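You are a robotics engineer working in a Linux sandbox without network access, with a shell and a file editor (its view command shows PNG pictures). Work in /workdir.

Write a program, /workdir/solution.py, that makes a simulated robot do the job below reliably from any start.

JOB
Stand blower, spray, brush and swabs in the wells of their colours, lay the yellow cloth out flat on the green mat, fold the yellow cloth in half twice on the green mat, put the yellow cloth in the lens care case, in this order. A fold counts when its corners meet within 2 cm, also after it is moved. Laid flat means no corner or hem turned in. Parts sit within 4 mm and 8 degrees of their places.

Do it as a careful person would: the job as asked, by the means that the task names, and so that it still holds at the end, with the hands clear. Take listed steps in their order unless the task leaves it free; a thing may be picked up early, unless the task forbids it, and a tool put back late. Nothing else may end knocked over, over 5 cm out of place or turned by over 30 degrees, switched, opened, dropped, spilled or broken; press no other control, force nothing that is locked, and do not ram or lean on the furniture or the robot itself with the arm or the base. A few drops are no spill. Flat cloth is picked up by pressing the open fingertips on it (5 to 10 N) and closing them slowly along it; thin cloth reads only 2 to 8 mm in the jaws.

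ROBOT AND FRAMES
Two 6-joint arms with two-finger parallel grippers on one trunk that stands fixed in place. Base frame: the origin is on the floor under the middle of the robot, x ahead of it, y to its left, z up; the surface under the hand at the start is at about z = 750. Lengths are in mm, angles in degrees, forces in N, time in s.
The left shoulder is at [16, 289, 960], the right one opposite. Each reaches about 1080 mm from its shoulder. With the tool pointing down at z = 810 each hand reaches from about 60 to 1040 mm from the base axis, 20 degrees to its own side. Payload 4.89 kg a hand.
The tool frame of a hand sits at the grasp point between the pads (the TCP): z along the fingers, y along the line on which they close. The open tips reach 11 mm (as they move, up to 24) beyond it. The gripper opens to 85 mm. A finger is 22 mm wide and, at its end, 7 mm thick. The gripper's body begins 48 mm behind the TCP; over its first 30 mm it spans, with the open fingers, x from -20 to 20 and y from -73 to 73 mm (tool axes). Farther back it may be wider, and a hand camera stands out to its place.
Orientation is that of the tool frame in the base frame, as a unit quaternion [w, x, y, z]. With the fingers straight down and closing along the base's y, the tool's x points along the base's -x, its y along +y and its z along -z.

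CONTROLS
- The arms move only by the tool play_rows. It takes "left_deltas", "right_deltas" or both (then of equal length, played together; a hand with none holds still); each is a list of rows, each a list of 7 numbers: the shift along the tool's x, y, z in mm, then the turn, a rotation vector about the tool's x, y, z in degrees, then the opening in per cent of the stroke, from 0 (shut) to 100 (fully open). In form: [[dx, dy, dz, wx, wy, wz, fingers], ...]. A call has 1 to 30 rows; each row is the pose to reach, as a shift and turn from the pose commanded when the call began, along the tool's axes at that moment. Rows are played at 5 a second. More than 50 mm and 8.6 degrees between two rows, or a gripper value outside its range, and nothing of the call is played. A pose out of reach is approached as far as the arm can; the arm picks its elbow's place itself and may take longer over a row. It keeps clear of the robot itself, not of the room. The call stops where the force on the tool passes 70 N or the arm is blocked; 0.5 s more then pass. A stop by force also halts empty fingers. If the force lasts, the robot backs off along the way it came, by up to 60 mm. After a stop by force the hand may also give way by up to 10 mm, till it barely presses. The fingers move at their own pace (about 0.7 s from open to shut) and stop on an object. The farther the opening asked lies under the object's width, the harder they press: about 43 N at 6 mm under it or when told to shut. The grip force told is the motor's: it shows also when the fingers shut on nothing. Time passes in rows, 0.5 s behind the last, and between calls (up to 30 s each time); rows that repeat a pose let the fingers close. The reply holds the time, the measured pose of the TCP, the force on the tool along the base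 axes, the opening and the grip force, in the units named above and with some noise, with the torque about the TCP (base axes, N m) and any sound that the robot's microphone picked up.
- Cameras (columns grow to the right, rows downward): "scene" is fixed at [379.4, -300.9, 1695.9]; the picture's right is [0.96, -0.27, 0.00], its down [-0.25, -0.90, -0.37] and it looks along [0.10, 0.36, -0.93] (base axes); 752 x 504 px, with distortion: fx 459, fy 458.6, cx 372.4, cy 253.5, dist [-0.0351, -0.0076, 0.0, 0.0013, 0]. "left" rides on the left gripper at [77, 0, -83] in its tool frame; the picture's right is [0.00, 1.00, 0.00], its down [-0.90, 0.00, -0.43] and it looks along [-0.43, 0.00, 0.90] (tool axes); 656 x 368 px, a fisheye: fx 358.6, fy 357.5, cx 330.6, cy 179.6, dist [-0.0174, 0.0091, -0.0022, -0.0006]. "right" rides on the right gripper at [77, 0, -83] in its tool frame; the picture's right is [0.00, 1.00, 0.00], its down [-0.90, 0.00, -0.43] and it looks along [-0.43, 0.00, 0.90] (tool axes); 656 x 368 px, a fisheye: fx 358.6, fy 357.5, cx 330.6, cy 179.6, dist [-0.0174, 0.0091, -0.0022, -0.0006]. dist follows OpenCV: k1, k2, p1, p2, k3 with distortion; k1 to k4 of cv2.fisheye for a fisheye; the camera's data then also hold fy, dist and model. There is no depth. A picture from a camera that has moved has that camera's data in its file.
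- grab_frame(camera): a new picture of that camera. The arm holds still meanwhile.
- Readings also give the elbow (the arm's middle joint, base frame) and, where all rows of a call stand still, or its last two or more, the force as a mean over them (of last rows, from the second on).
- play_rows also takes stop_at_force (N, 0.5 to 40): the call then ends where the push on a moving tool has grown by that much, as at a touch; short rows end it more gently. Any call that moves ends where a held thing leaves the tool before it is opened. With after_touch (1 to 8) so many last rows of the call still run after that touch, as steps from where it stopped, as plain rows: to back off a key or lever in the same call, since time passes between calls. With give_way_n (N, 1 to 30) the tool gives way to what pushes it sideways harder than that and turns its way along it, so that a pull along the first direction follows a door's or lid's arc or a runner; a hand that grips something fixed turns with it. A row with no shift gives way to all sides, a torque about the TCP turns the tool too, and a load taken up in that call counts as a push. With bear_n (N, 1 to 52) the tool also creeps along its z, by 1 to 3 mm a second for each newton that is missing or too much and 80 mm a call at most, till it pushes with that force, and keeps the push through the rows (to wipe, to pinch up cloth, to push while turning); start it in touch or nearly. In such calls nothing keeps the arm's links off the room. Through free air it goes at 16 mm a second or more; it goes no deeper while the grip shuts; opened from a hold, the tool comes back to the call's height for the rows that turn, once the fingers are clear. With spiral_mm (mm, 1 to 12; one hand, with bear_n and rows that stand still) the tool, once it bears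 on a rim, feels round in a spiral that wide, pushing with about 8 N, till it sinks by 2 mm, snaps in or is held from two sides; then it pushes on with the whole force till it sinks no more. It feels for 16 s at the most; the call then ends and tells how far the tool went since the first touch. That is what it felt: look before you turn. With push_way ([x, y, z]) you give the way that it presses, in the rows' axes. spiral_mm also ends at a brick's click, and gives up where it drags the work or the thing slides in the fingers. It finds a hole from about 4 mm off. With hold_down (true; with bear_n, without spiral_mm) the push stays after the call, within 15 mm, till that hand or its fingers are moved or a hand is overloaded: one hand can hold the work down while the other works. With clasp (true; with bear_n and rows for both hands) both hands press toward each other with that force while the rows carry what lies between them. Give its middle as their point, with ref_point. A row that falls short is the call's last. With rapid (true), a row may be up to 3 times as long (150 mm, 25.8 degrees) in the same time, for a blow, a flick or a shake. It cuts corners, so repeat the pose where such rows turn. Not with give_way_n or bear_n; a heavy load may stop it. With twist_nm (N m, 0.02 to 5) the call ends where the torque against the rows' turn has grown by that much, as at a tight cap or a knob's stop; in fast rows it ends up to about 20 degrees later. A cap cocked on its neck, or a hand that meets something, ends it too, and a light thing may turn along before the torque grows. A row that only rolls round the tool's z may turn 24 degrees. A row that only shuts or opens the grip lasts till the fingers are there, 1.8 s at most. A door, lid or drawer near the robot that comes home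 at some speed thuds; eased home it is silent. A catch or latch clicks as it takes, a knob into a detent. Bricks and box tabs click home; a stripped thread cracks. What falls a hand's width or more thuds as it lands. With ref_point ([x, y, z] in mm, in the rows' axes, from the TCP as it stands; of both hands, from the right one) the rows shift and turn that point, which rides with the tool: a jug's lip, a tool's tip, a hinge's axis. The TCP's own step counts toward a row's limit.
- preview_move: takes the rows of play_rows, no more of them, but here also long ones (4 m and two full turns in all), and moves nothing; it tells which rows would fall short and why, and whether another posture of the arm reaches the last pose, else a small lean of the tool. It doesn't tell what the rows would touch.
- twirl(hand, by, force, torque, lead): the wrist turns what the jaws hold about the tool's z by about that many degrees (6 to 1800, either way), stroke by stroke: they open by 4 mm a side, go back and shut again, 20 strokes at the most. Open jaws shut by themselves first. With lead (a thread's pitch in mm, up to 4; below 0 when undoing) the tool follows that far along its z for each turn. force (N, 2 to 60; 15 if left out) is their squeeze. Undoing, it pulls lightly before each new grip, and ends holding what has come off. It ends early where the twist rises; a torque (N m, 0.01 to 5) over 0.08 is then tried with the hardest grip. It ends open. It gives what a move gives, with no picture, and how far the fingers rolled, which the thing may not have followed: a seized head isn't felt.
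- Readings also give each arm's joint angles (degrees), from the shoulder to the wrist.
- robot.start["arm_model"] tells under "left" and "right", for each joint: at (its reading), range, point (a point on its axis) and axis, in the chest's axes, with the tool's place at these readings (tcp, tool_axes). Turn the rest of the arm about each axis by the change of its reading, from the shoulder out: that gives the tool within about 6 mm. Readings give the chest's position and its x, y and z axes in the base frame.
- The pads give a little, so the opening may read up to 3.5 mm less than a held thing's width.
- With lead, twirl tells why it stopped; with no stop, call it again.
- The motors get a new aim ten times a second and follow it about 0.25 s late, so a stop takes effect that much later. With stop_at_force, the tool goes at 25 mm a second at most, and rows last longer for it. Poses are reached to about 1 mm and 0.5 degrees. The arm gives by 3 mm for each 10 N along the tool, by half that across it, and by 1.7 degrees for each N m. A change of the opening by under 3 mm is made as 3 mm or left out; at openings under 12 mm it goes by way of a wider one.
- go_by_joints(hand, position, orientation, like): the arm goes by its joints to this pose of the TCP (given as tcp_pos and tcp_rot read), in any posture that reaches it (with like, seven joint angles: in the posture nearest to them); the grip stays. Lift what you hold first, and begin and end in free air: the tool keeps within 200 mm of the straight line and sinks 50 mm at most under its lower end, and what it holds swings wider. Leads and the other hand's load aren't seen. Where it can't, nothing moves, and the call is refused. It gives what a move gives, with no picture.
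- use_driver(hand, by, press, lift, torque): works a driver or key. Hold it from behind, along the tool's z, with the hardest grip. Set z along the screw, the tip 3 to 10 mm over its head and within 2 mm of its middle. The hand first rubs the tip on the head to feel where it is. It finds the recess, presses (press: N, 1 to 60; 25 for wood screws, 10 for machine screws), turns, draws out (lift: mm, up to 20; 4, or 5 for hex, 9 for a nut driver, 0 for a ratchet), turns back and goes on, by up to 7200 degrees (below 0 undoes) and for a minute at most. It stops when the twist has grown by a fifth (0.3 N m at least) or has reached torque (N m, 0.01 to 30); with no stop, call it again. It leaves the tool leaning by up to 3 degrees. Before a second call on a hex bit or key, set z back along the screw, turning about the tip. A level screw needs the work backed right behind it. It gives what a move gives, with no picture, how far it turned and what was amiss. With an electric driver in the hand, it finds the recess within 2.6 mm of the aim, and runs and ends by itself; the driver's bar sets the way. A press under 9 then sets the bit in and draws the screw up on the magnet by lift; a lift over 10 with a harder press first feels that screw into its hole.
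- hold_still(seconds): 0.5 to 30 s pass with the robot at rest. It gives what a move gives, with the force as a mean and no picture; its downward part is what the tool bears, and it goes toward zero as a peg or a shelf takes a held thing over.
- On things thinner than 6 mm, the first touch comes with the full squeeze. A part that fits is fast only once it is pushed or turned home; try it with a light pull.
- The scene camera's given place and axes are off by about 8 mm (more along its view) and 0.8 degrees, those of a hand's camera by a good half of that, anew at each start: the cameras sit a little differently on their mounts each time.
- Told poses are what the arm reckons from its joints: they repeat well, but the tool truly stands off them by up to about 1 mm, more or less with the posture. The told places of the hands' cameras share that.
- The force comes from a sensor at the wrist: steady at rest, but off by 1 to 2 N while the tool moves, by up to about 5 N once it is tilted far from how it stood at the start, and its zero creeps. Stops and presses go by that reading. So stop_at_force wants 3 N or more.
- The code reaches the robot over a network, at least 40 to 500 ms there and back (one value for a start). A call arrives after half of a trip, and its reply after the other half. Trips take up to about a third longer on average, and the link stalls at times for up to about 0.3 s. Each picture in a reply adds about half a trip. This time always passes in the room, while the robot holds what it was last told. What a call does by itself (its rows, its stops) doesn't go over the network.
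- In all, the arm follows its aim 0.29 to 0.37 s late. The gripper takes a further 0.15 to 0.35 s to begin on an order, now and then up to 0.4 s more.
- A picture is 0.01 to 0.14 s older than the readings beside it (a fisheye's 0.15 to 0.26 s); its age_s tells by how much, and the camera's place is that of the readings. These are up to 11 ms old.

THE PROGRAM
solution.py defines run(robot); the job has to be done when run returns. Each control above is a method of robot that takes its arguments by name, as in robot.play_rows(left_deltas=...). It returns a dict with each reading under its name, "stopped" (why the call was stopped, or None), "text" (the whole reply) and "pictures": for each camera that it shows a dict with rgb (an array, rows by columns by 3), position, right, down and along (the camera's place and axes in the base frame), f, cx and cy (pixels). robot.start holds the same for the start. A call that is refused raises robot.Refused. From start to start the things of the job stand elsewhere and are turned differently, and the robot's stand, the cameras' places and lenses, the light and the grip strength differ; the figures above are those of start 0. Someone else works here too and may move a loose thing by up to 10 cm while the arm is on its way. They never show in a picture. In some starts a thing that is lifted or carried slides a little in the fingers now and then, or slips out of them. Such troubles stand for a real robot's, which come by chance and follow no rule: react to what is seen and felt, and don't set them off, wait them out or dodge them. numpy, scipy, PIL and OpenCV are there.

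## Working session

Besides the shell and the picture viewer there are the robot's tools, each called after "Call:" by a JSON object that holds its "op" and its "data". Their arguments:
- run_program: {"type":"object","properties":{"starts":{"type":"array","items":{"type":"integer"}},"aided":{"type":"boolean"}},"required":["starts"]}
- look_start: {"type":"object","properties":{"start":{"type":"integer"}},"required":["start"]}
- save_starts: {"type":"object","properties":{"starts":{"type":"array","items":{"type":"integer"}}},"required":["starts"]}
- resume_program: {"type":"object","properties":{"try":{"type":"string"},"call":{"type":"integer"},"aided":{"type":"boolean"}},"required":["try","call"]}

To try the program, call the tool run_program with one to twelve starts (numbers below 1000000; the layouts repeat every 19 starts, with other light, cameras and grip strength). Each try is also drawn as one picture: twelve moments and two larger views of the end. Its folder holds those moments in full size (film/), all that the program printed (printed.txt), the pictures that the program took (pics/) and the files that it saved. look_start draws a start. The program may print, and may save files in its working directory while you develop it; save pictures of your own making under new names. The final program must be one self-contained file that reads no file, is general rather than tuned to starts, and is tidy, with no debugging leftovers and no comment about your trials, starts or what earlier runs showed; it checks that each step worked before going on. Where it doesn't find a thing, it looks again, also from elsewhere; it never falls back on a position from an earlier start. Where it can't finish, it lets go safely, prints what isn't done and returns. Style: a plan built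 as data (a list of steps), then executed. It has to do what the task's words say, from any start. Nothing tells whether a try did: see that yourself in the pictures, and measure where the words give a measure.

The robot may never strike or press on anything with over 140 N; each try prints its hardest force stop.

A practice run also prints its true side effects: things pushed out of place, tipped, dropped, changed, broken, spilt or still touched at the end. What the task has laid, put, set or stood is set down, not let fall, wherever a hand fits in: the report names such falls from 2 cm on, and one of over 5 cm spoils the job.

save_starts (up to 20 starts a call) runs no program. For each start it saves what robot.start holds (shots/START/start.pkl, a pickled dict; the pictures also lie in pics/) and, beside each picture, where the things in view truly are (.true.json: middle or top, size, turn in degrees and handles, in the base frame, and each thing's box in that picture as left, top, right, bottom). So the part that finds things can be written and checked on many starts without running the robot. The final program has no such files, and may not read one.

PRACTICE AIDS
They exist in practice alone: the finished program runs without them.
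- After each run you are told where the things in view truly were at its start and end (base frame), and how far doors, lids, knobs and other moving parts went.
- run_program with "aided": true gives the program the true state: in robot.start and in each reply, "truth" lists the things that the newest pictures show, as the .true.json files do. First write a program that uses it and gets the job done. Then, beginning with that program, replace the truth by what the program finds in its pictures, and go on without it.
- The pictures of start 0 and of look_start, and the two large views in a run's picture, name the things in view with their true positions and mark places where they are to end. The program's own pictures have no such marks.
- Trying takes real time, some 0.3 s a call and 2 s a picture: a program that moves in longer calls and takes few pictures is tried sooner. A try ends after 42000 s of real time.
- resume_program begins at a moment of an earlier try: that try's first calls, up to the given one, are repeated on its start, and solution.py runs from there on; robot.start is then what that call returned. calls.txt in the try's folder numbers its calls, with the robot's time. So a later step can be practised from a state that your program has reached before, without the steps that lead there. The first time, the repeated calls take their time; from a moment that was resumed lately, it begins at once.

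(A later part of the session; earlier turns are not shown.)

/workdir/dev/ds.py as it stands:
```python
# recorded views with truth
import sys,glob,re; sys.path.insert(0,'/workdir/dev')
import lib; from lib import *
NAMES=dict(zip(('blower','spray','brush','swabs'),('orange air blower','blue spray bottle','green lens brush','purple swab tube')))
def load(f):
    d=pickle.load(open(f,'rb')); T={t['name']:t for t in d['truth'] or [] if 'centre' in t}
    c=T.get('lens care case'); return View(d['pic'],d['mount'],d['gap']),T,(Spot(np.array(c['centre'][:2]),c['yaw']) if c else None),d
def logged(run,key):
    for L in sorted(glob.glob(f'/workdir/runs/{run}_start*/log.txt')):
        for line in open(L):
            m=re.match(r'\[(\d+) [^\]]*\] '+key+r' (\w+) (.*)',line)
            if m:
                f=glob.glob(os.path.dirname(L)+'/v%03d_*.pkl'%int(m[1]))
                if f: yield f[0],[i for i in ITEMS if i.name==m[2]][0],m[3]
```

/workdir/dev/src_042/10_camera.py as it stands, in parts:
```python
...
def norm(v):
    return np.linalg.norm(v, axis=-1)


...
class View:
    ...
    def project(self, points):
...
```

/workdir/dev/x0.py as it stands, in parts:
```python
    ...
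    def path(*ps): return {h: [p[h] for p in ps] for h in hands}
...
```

View /tmp/m.jpg

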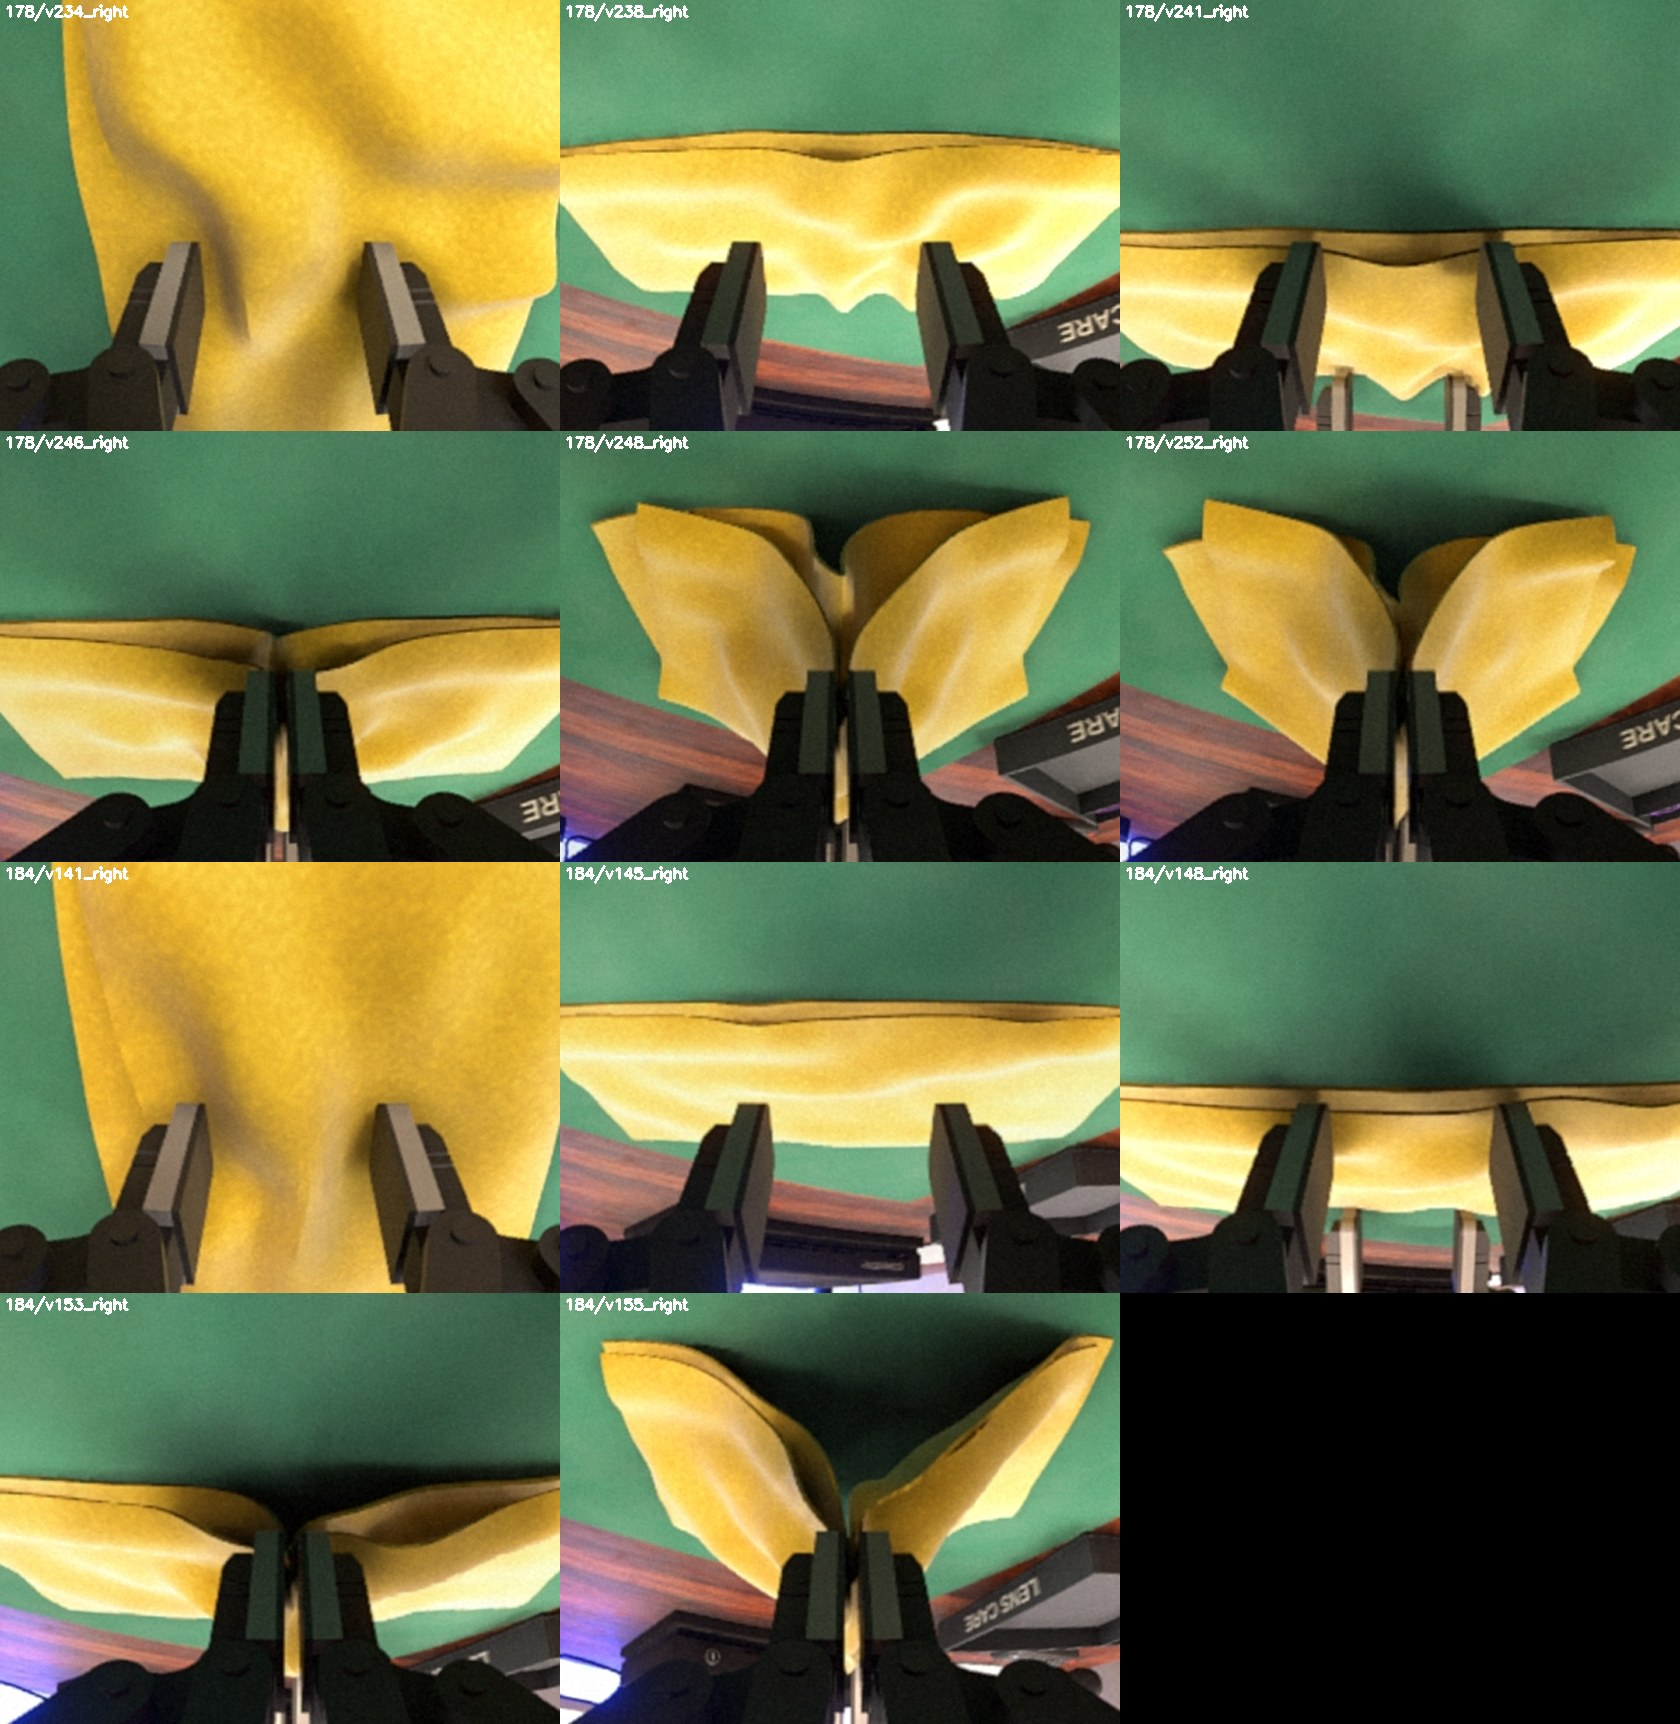

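```bash
cd /workdir/runs; for s in 222 226; do echo "== $s"; awk '/DONE check the items before/{f=1} f' 042_start$s/log.txt | grep -E "TRUE seen|outline|TAUT |DRAW left|DAB|hems|TROUBLE|DONE" | sed -E 's/TRUE seen \[\[.*\]\] open/open/; s/outline area//' | cut -c1-250 | head -48; done
```

```text
== 222
[135 350.1|1968] DONE check the items before the cloth
[138 357.6|1989] open 0.37 top 796.0 sides [93.0, 150.0, 200.0, 141.0]
[138 357.6|1989]  0.36 [ 709.57 -292.95] [188.32 195.61] -33.19 [([647, -241], 149, -0.1, 21), ([697, -403], 92, 0.0, 2), ([825, -250], 93, -0.0, 0), ([697, -168], 55, -0.0, 14)]
[149 385.8|2397] open 0.43 top 797.0 sides [153.0, 77.0, 205.0, 180.0]
[149 385.8|2397]  0.42 [617.4   36.42] [203.09 194.98] 42.3 [([591, -90], 80, 2.1, 2), ([618, -91], 122, 8.3, 25), ([756, 35], 93, 0.6, 0), ([637, 150], 77, 1.6, 30), ([596, 149], 117, 1.0, 15), ([555, 111], 94, 1.2, 60)]
[149 385.8|2397] hems [(1.24, -45, 0, [[756, 35], [637, 150]]), (1.05, 52, 0, [[591, -90], [756, 35]]), (0.75, 47, 0, [[618, -91], [756, 35]]), (0.58, -10, 180, [[555, 111], [591, -90]])]
[155 408.6|2676] TAUT 146.2 2.4 2.4 lay 0.0
[165 427.1|2827] open 0.82 top 777.0 sides [207.0, 209.0, 241.0, 177.0]
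[165 427.1|2827]  0.82 [658.69  61.55] [243.1  223.84] 2.94 [([542, -53], 90, 0.7, 1), ([783, -32], 103, 0.5, 0), ([534, 156], 90, 1.2, 2)]
[165 427.1|2827] hems [(1.83, 84, 0, [[542, -53], [783, -32]]), (1.54, -2, 180, [[534, 156], [542, -53]]), (0.31, -95, 0, [[783, -32], [542, -53]]), (0.01, -2, 0, [[542, -53], [534, 156]])]
[171 451.4|3049] TAUT 211.3 2.4 1.9 lay 0.0
[178 466.9|3163] open 0.98 top 767.0 sides [244.0, 235.0, 227.0, 234.0]
[178 466.9|3163]  0.98 [660.55  64.3 ] [249.54 248.3 ] -4.37 [([530, -50], 91, 0.3, 1), ([774, -65], 78, 0.8, 8), ([763, 178], 136, 1.0, 25), ([549, 196], 95, 0.7, 3)]
[178 466.9|3163] DRAW left [549.38 196.96] [-28. -14.]
[185 481.1|3243] open 0.98 top 764.0 sides [239.0, 244.0, 232.0, 241.0]
[185 481.1|3243]  0.99 [642.65  59.51] [250.56 245.91] -1.89 [([514, -57], 88, 0.7, 1), ([763, -67], 84, 1.0, 3), ([762, 168], 127, 0.6, 4), ([523, 182], 92, 0.9, 0)]
[189 492.7|3293] DAB [764.8 171.8 778.8] [-0.8  0.   4.5]
[196 501.4|3331] open 1.0 top 762.0 sides [246.0, 245.0, 234.0, 234.0]
[196 501.4|3331]  1.01 [662.28  74.63] [251.84 248.54] -2.27 [([532, -44], 91, 1.1, 0), ([780, -53], 82, 0.7, 2), ([791, 165], 128, 0.8, 20), ([756, 195], 137, 1.2, 25), ([545, 202], 92, 1.6, 1)]
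[196 501.4|3331] DRAW left [545.85 202.61] [-28. -14.]
[203 516.1|3426] open 1.0 top 761.0 sides [244.0, 246.0, 238.0, 240.0]
[203 516.1|3426]  1.01 [641.93  69.67] [252.7  248.95] -0.86 [([514, -52], 90, 0.8, 0), ([763, -55], 85, 1.3, 2), ([760, 186], 121, 0.6, 4), ([519, 192], 88, 0.9, 1)]
[203 516.1|3426] hems [(1.9, 1, 180, [[519, 192], [514, -52]]), (1.88, 90, 0, [[514, -52], [763, -55]]), (1.78, -89, 180, [[514, -52], [763, -55]]), (1.47, 0, 0, [[763, -55], [760, 186]])]
[209 538.5|3653] TAUT 214.91 2.4 1.6 lay 180.0
[216 553.4|3763] open 0.98 top 768.0 sides [233.0, 236.0, 237.0, 216.0]
[216 553.4|3763]  0.97 [623.47  44.02] [241.19 251.36] -0.54 [([505, -79], 97, 1.6, 9), ([742, -79], 87, 0.6, 1), ([735, 163], 120, 0.6, 5), ([513, 166], 96, 1.0, 6)]
[220 565.0|3806] DAB [737.  160.8 778.8] [-0.4  0.2  3.4]
[224 570.7|3829] open 0.99 top 764.0 sides [238.0, 240.0, 234.0, 225.0]
[224 570.7|3829]  0.99 [635.27  56.62] [249.68 250.66] 1.37 [([515, -69], 95, 1.1, 5), ([758, -65], 84, 0.8, 3), ([758, 150], 126, 0.6, 25), ([718, 184], 134, 0.6, 27), ([514, 174], 100, 1.2, 1)]
[224 570.7|3829] hems [(1.87, 88, 0, [[515, -69], [758, -65]]), (1.77, -91, 180, [[515, -69], [758, -65]]), (1.7, 0, 180, [[514, 174], [515, -69]]), (1.26, 0, 0, [[758, -65], [758, 150]])]
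[230 594.9|3997] TAUT 212.41 2.4 2.4 lay 0.0
[237 610.5|4110] open 0.95 top 771.0 sides [231.0, 230.0, 230.0, 235.0]
[237 610.5|4110]  0.97 [655.44  34.62] [242.96 248.71] 3.33 [([549, -92], 102, 0.7, 2), ([783, -77], 87, 1.4, 8), ([768, 159], 87, 1.0, 5), ([531, 145], 109, 0.7, 5)]
[241 622.1|4163] DAB [533.9 145.9 777.5] [-2.1  0.9  7.6]
[242 623.5|4173] TROUBLE the yellow cloth does not lie flat Traceback (most recent call last):
[245 627.8|4190] open 0.95 top 771.0 sides [231.0, 230.0, 233.0, 239.0]
[245 627.8|4190]  0.96 [655.56  34.36] [242.39 248.17] 3.19 [([548, -93], 97, 0.5, 1), ([781, -76], 94, 1.5, 6), ([768, 160], 86, 1.2, 5), ([531, 147], 104, 0.5, 2)]
[245 627.8|4190] DONE lay the cloth out flat
[262 670.1|4617] open 0.52 top 763.0 sides [5.0, 244.0, 12.0, 240.0]
[262 670.1|4617]  0.52 [639.21  55.22] [127.19 251.94] 34.77 [([659, -81], 94, 0.4, 0), ([762, -11], 87, 1.0, 123), ([620, 193], 88, 0.7, 120), ([517, 124], 91, 0.3, 1)]
[262 670.1|4617] DONE fold the cloth in half
[286 727.0|5158] open 0.42 top 789.0 sides [3.0, 233.0, 15.0, 223.0]
[286 727.0|5158]  0.42 [645.24  62.3 ] [134.71 234.51] 36.83 [([674, -63], 97, 0.7, 2), ([754, 30], 92, 0.9, 121), ([658, 160], 89, 0.5, 118), ([538, 130], 89, 0.7, 1)]
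[293 745.2|5239] open 0.44 top 787.0 sides [14.0, 233.0, 13.0, 239.0]
[293 745.2|5239]  0.43 [647.23  58.34] [134.85 243.26] 36.43 [([683, -67], 102, 0.3, 0), ([754, 28], 98, 1.0, 120), ([658, 161], 89, 0.7, 118), ([537, 130], 96, 0.5, 1)]
[296 752.4|5265] DONE make room on the mat
[298 755.5|5277] DONE check the items before the cloth
[301 760.3|5294] open 0.44 top 787.0 sides [14.0, 233.0, 13.0, 239.0]
== 226
[92 199.8|966] DONE check the items before the cloth
[95 207.9|1002] open 0.43 top 797.0 sides [88.0, 152.0, 213.0, 131.0]
[95 207.9|1002]  0.41 [ 804.12 -316.23] [165.37 237.94] 10.92 [([744, -445], 90, 0.0, 1), ([882, -285], 90, -0.0, 2), ([767, -199], 63, -0.0, 23), ([715, -234], 129, -0.1, 51)]
[106 236.5|1410] open 0.44 top 794.0 sides [47.0, 186.0, 157.0, 177.0]
[106 236.5|1410]  0.42 [665.44 -23.61] [196.94 206.79] 42.28 [([621, -2], 102, 2.6, 33), ([649, -155], 83, 0.4, 2), ([807, -32], 88, 3.1, 41), ([691, 81], 130, 14.7, 44), ([635, 88], 129, 5.2, 20), ([613, 65], 116, 2.5, 34)]
[106 236.5|1410] hems [(1.34, 52, 0, [[649, -155], [807, -32]]), (0.62, -9, 180, [[621, -2], [649, -155]]), (0.55, 10, 0, [[649, -155], [691, 81]]), (0.37, -45, 0, [[807, -32], [691, 81]])]
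[116 262.5|1667] open 0.44 top 795.0 sides [46.0, 176.0, 152.0, 176.0]
[116 262.5|1667]  0.42 [666.9  -26.83] [207.52 194.18] -45.0 [([621, -3], 101, 2.5, 34), ([649, -149], 87, 3.4, 6), ([807, -33], 88, 2.3, 42), ([694, 78], 124, 13.0, 47), ([636, 87], 123, 4.1, 20), ([615, 64], 124, 2.0, 33)]
[116 262.5|1667] hems [(0.37, -44, 0, [[807, -33], [694, 78]]), (0.28, -54, 0, [[807, -33], [636, 87]]), (-0.0, -10, 180, [[621, -3], [649, -149]]), (-0.0, -62, 0, [[807, -33], [615, 64]])]
[122 279.7|1879] TAUT 150.2 2.8 7.2 lay 0.5
[132 298.6|2129] open 0.55 top 784.0 sides [82.0, 195.0, 144.0, 163.0]
[132 298.6|2129]  0.55 [755.73  16.7 ] [194.31 207.89] -10.54 [([641, -66], 89, 0.9, 2), ([830, -88], 111, 2.5, 49), ([841, 82], 140, 4.9, 55), ([788, 117], 129, 6.7, 19), ([706, 116], 97, 0.8, 2)]
[132 298.6|2129] hems [(1.19, 20, 180, [[706, 116], [641, -66]]), (1.1, -82, 180, [[641, -66], [830, -88]]), (0.57, -30, 0, [[830, -88], [706, 116]]), (0.37, 53, 0, [[641, -66], [841, 82]])]
[138 321.4|2468] TAUT 212.6 2.4 2.4 lay 180.5
[145 334.7|2592] open 0.96 top 768.0 sides [232.0, 236.0, 233.0, 225.0]
[145 334.7|2592]  0.95 [668.45  -5.5 ] [245.95 246.99] 0.03 [([559, -128], 86, 1.2, 1), ([790, -119], 91, 2.2, 2), ([791, 105], 81, 5.0, 4), ([556, 111], 117, 2.5, 2)]
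[149 345.3|2643] DAB [552.6 110.1 778. ] [-0.3  0.3  4.5]
[156 353.5|2682] open 0.96 top 768.0 sides [225.0, 229.0, 242.0, 216.0]
[156 353.5|2682]  0.97 [651.64  11.2 ] [245.9  244.75] 0.82 [([532, -112], 89, 2.3, 2), ([773, -106], 92, 2.6, 2), ([769, 121], 85, 5.0, 10), ([547, 131], 130, 1.4, 12), ([528, 111], 138, 1.3, 18)]
[156 353.5|2682] hems [(1.36, 89, 0, [[532, -112], [773, -106]]), (1.0, 0, 0, [[773, -106], [769, 121]]), (0.81, 3, 180, [[547, 131], [532, -112]]), (0.68, 0, 180, [[528, 111], [532, -112]])]
[162 371.9|2841] TAUT 210.8 2.4 2.0 lay 0.5
[172 389.8|2958] open 0.97 top 770.0 sides [238.0, 225.0, 243.0, 232.0]
[172 389.8|2958]  0.94 [708.45  -7.36] [236. 246.] 0.0 [([598, -122], 116, 0.6, 1), ([826, -130], 88, 2.1, 5), ([825, 114], 87, 3.4, 1), ([591, 114], 88, 1.0, 2)]
[176 401.1|3005] DAB [ 597.3 -121.9  777.5] [-0.2 -0.4  4.9]
[180 406.6|3030] open 0.97 top 769.0 sides [234.0, 220.0, 243.0, 233.0]
[180 406.6|3030]  0.97 [705.95 -11.54] [238.95 251.  ] 0.0 [([586, -119], 125, 0.2, 15), ([610, -137], 133, 0.3, 19), ([825, -131], 92, 1.9, 5), ([822, 113], 89, 2.7, 3), ([590, 111], 89, 1.6, 3)]
[180 406.6|3030] hems [(1.36, 0, 0, [[825, -131], [822, 113]]), (1.31, 89, 180, [[822, 113], [590, 111]]), (1.14, 1, 180, [[590, 111], [586, -119]]), (1.03, -4, 180, [[590, 111], [610, -137]])]
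[186 424.1|3164] TAUT 219.31 2.4 2.4 lay 0.5
[196 441.7|3283] open 0.96 top 768.0 sides [240.0, 225.0, 243.0, 231.0]
[196 441.7|3283]  0.95 [709.69  -4.24] [238.29 246.72] 0.64 [([598, -123], 110, 0.7, 2), ([827, -126], 89, 2.2, 4), ([824, 118], 92, 2.8, 0), ([591, 116], 91, 1.1, 3)]
[200 453.0|3336] DAB [ 600.4 -122.6  777.8] [-0.2 -0.8  4.4]
[204 458.5|3368] open 0.98 top 766.0 sides [234.0, 222.0, 245.0, 234.0]
[204 458.5|3368]  0.97 [706.12  -8.71] [239.18 249.66] 1.07 [([588, -117], 126, 0.2, 14), ([611, -136], 134, 0.5, 18), ([826, -129], 89, 2.3, 3), ([822, 117], 88, 2.9, 2), ([590, 112], 92, 1.6, 2)]
[204 458.5|3369] hems [(1.45, 0, 0, [[826, -129], [822, 117]]), (1.18, 0, 180, [[590, 112], [588, -117]]), (1.06, -4, 180, [[590, 112], [611, -136]]), (-0.04, 89, 0, [[590, 112], [822, 117]])]
[211 476.1|3545] TAUT 217.51 2.4 2.4 lay 0.5
[215 486.9|3673] TROUBLE the yellow cloth does not lie flat Traceback (most recent call last):
[218 491.1|3687] open 0.96 top 768.0 sides [239.0, 225.0, 244.0, 234.0]
[218 491.1|3687]  0.96 [709.62  -2.92] [237.   248.41] 0.0 [([596, -120], 111, 0.5, 2), ([826, -127], 85, 2.3, 5), ([827, 121], 87, 2.5, 2), ([593, 119], 88, 0.8, 2)]
[218 491.1|3687] DONE lay the cloth out flat
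[235 531.4|4040] open 0.51 top 767.0 sides [235.0, 16.0, 246.0, 5.0]
[235 531.4|4040]  0.5 [690.02   0.94] [124.68 250.7 ] 34.95 [([716, -133], 93, 0.6, 1), ([803, -70], 106, 2.4, 102), ([668, 134], 101, 2.5, 114), ([570, 67], 92, 1.9, 2)]
[235 531.4|4040] DONE fold the cloth in half
[259 593.0|4575] open 0.43 top 781.0 sides [224.0, 16.0, 241.0, 2.0]
[259 593.0|4575]  0.42 [696.18   2.33] [131.58 239.89] 32.7 [([728, -120], 92, 0.7, 1), ([795, -24], 107, 4.0, 110), ([706, 110], 96, 2.5, 118), ([589, 78], 91, 0.2, 1)]
[266 609.7|4703] open 0.44 top 780.0 sides [242.0, 5.0, 241.0, 5.0]
[266 609.7|4703]  0.43 [696.6    1.99] [130.32 246.88] 32.43 [([731, -124], 90, 0.8, 4), ([795, -27], 113, 4.6, 113), ([707, 110], 94, 2.9, 120), ([588, 80], 92, 0.8, 2)]
[269 616.6|4725] DONE make room on the mat
[273 623.5|4751] DONE check the items before the cloth
```

```bash
cd /workdir/dev; cat z.py; cat cz.py | head -40; ls ../runs/042_start222 | grep -E '^v(17[6-9]|18|19|20|21)' | tr '\n' ' '; ls ../runs/042_start226 | grep -E '^v(14|15|16|17|18|19|20|21)' | tr '\n' ' '
```

```text
import sys; sys.path.insert(0,'/workdir/dev')
from ds import *
# z.py HALFPX ZOOM COLS file:corner ...
H,Z,C=map(int,sys.argv[1:4]); tiles=[]
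for a in sys.argv[4:]:
    f,k=a.split(':'); f=glob.glob('/workdir/runs/'+f+'*.pkl')[0]; v,T,c,d=load(f); t=[x for x in d['truth'] if x['name']=='yellow cloth'][0]; oc=np.array(t['own_corners'],float)
    uv=v.project(oc); m=uv[int(k)].round().astype(int); im=cv2.copyMakeBorder(v.rgb,H+1000,H+1000,H+1000,H+1000,cv2.BORDER_CONSTANT)[m[1]+1000:m[1]+1000+2*H,m[0]+1000:m[0]+1000+2*H]
    im=cv2.resize(im,None,fx=Z,fy=Z,interpolation=cv2.INTER_CUBIC)
    for j,p in enumerate(uv):
        q=((p-m+H+.5)*Z).astype(int); cv2.circle(im,tuple(q.tolist()),2,(255,0,0),-1); cv2.putText(im,f'{j}:{oc[j,2]-752:.0f}',(int(q[0])+4,int(q[1])-4),0,.45,(0,255,255),1)
    cv2.putText(im,f[18:-4],(3,12),0,.45,(255,255,255),1); tiles.append(im)
while len(tiles)%C: tiles.append(tiles[0]*0)
cv2.imwrite('/tmp/m.jpg',np.vstack([np.hstack(tiles[i:i+C]) for i in range(0,len(tiles),C)])[...,::-1])
# cz.py COLS HALF STEP run:start:from:to | files : contrast-stretched top views with true corners (z in label)
import sys; sys.path.insert(0,'/workdir/dev')
from cm import *
def tile2(f,half,step):
    d=pickle.load(open(f,'rb')); v=View(d['pic'],d['mount'],d['gap'])
    t=[x for x in (d['truth'] or []) if x['name']=='yellow cloth']
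    p=Plan(v,[600,0],500,754,4.0); c=p.xy[largest_patch(is_colour(p.rgb,'yellow'))].mean(0)
    p=Plan(v,c,half,754,step); y=is_colour(p.rgb,'yellow'); g=p.rgb[...,1].astype(float); m=np.median(g[y]); s=np.clip(150+(g/m-1)*420,0,255)
    im=np.where(y[...,None],np.dstack([s,s,s*0.6]),p.rgb*0.45).astype(np.uint8)
    im=np.ascontiguousarray(im[::-1,::-1]); n=len(im)-1
    px=lambda q:(int(n-(q[1]-p.origin[1])/step),int(n-(q[0]-p.origin[0])/step))
    if t:
        for k,q in enumerate(t[0]['own_corners']):
            q2=v.on_level(v.project(np.array([q],float)),754)[0]
            cv2.circle(im,px(q2),2,(255,0,0),-1); cv2.putText(im,f'{q[2]-753:.0f}',(px(q2)[0]+3,px(q2)[1]-3),0,0.4,(0,255,255),1)
    cv2.putText(im,f.split('/')[-2][4:]+' '+f.split('/')[-1][:4]+(' %.2f top %d'%(t[0]['lies_open'],t[0]['top_z']-753) if t else ''),(4,12),0,0.42,(255,255,255),1)
    return im
if __name__=='__main__':
    cols,half,step=int(sys.argv[1]),float(sys.argv[2]),float(sys.argv[3]); fs=[]
    for a in sys.argv[4:]:
        if ':' in a:
            r,s,*k=a.split(':'); f=seen_files(r,s); fs+=f[int(k[0]):(int(k[1]) if len(k)>1 and k[1] else None)] if k else f
        else: fs.append(a)
    sheet([tile2(f,half,step) for f in fs],cols)
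v177_left.pkl v178_right.pkl v184_left.pkl v185_right.pkl v192_left.pkl v193_right.pkl v195_left.pkl v196_right.pkl v202_left.pkl v203_right.pkl v215_left.pkl v216_right.pkl v144_left.pkl v145_right.pkl v152_left.pkl v153_right.pkl v155_left.pkl v156_right.pkl v168_left.pkl v169_right.pkl v171_left.pkl v172_right.pkl v179_left.pkl v180_right.pkl v192_left.pkl v193_right.pkl v195_left.pkl v196_right.pkl v203_left.pkl v204_right.pkl v217_left.pkl v218_right.pkl 
```

```bash
cd /workdir/dev; cat > /tmp/zc.py <<'E'
import sys; sys.path.insert(0,'/workdir/dev')
from ds import *
# zc.py HALFPX ZOOM COLS file:x,y ...
H,Z,C=map(int,sys.argv[1:4]); tiles=[]
for a in sys.argv[4:]:
    f,k=a.split(':'); f=glob.glob('/workdir/runs/'+f+'*.pkl')[0]; v,T,c,d=load(f); t=[x for x in d['truth'] if x['name']=='yellow cloth'][0]; oc=np.array(t['own_corners'],float)
    k=norm(oc[:,:2]-np.array(eval(k))).argmin()
    uv=v.project(oc); m=uv[int(k)].round().astype(int); im=cv2.copyMakeBorder(v.rgb,H+1000,H+1000,H+1000,H+1000,cv2.BORDER_CONSTANT)[m[1]+1000:m[1]+1000+2*H,m[0]+1000:m[0]+1000+2*H]
    im=cv2.resize(im,None,fx=Z,fy=Z,interpolation=cv2.INTER_CUBIC)
    for j,p in enumerate(uv):
        q=((p-m+H+.5)*Z).astype(int); cv2.circle(im,tuple(q.tolist()),2,(255,0,0),-1); cv2.putText(im,f'{j}:{oc[j,2]-752:.0f}',(int(q[0])+4,int(q[1])-4),0,.45,(0,255,255),1)
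    cv2.putText(im,f[18:-4],(3,12),0,.45,(255,255,255),1); tiles.append(im)
while len(tiles)%C: tiles.append(tiles[0]*0)
cv2.imwrite('/tmp/m.jpg',np.vstack([np.hstack(tiles[i:i+C]) for i in range(0,len(tiles),C)])[...,::-1])
E
python /tmp/zc.py 36 4 6 042_start222/v{177,178,184,185,195,196,202,203,215,216,223,224}:760,180 042_start226/v{144,145,155,156}:550,120 042_start226/v{171,172,179,180,195,196,203,204}:596,-120
```

```text
(no output)
```

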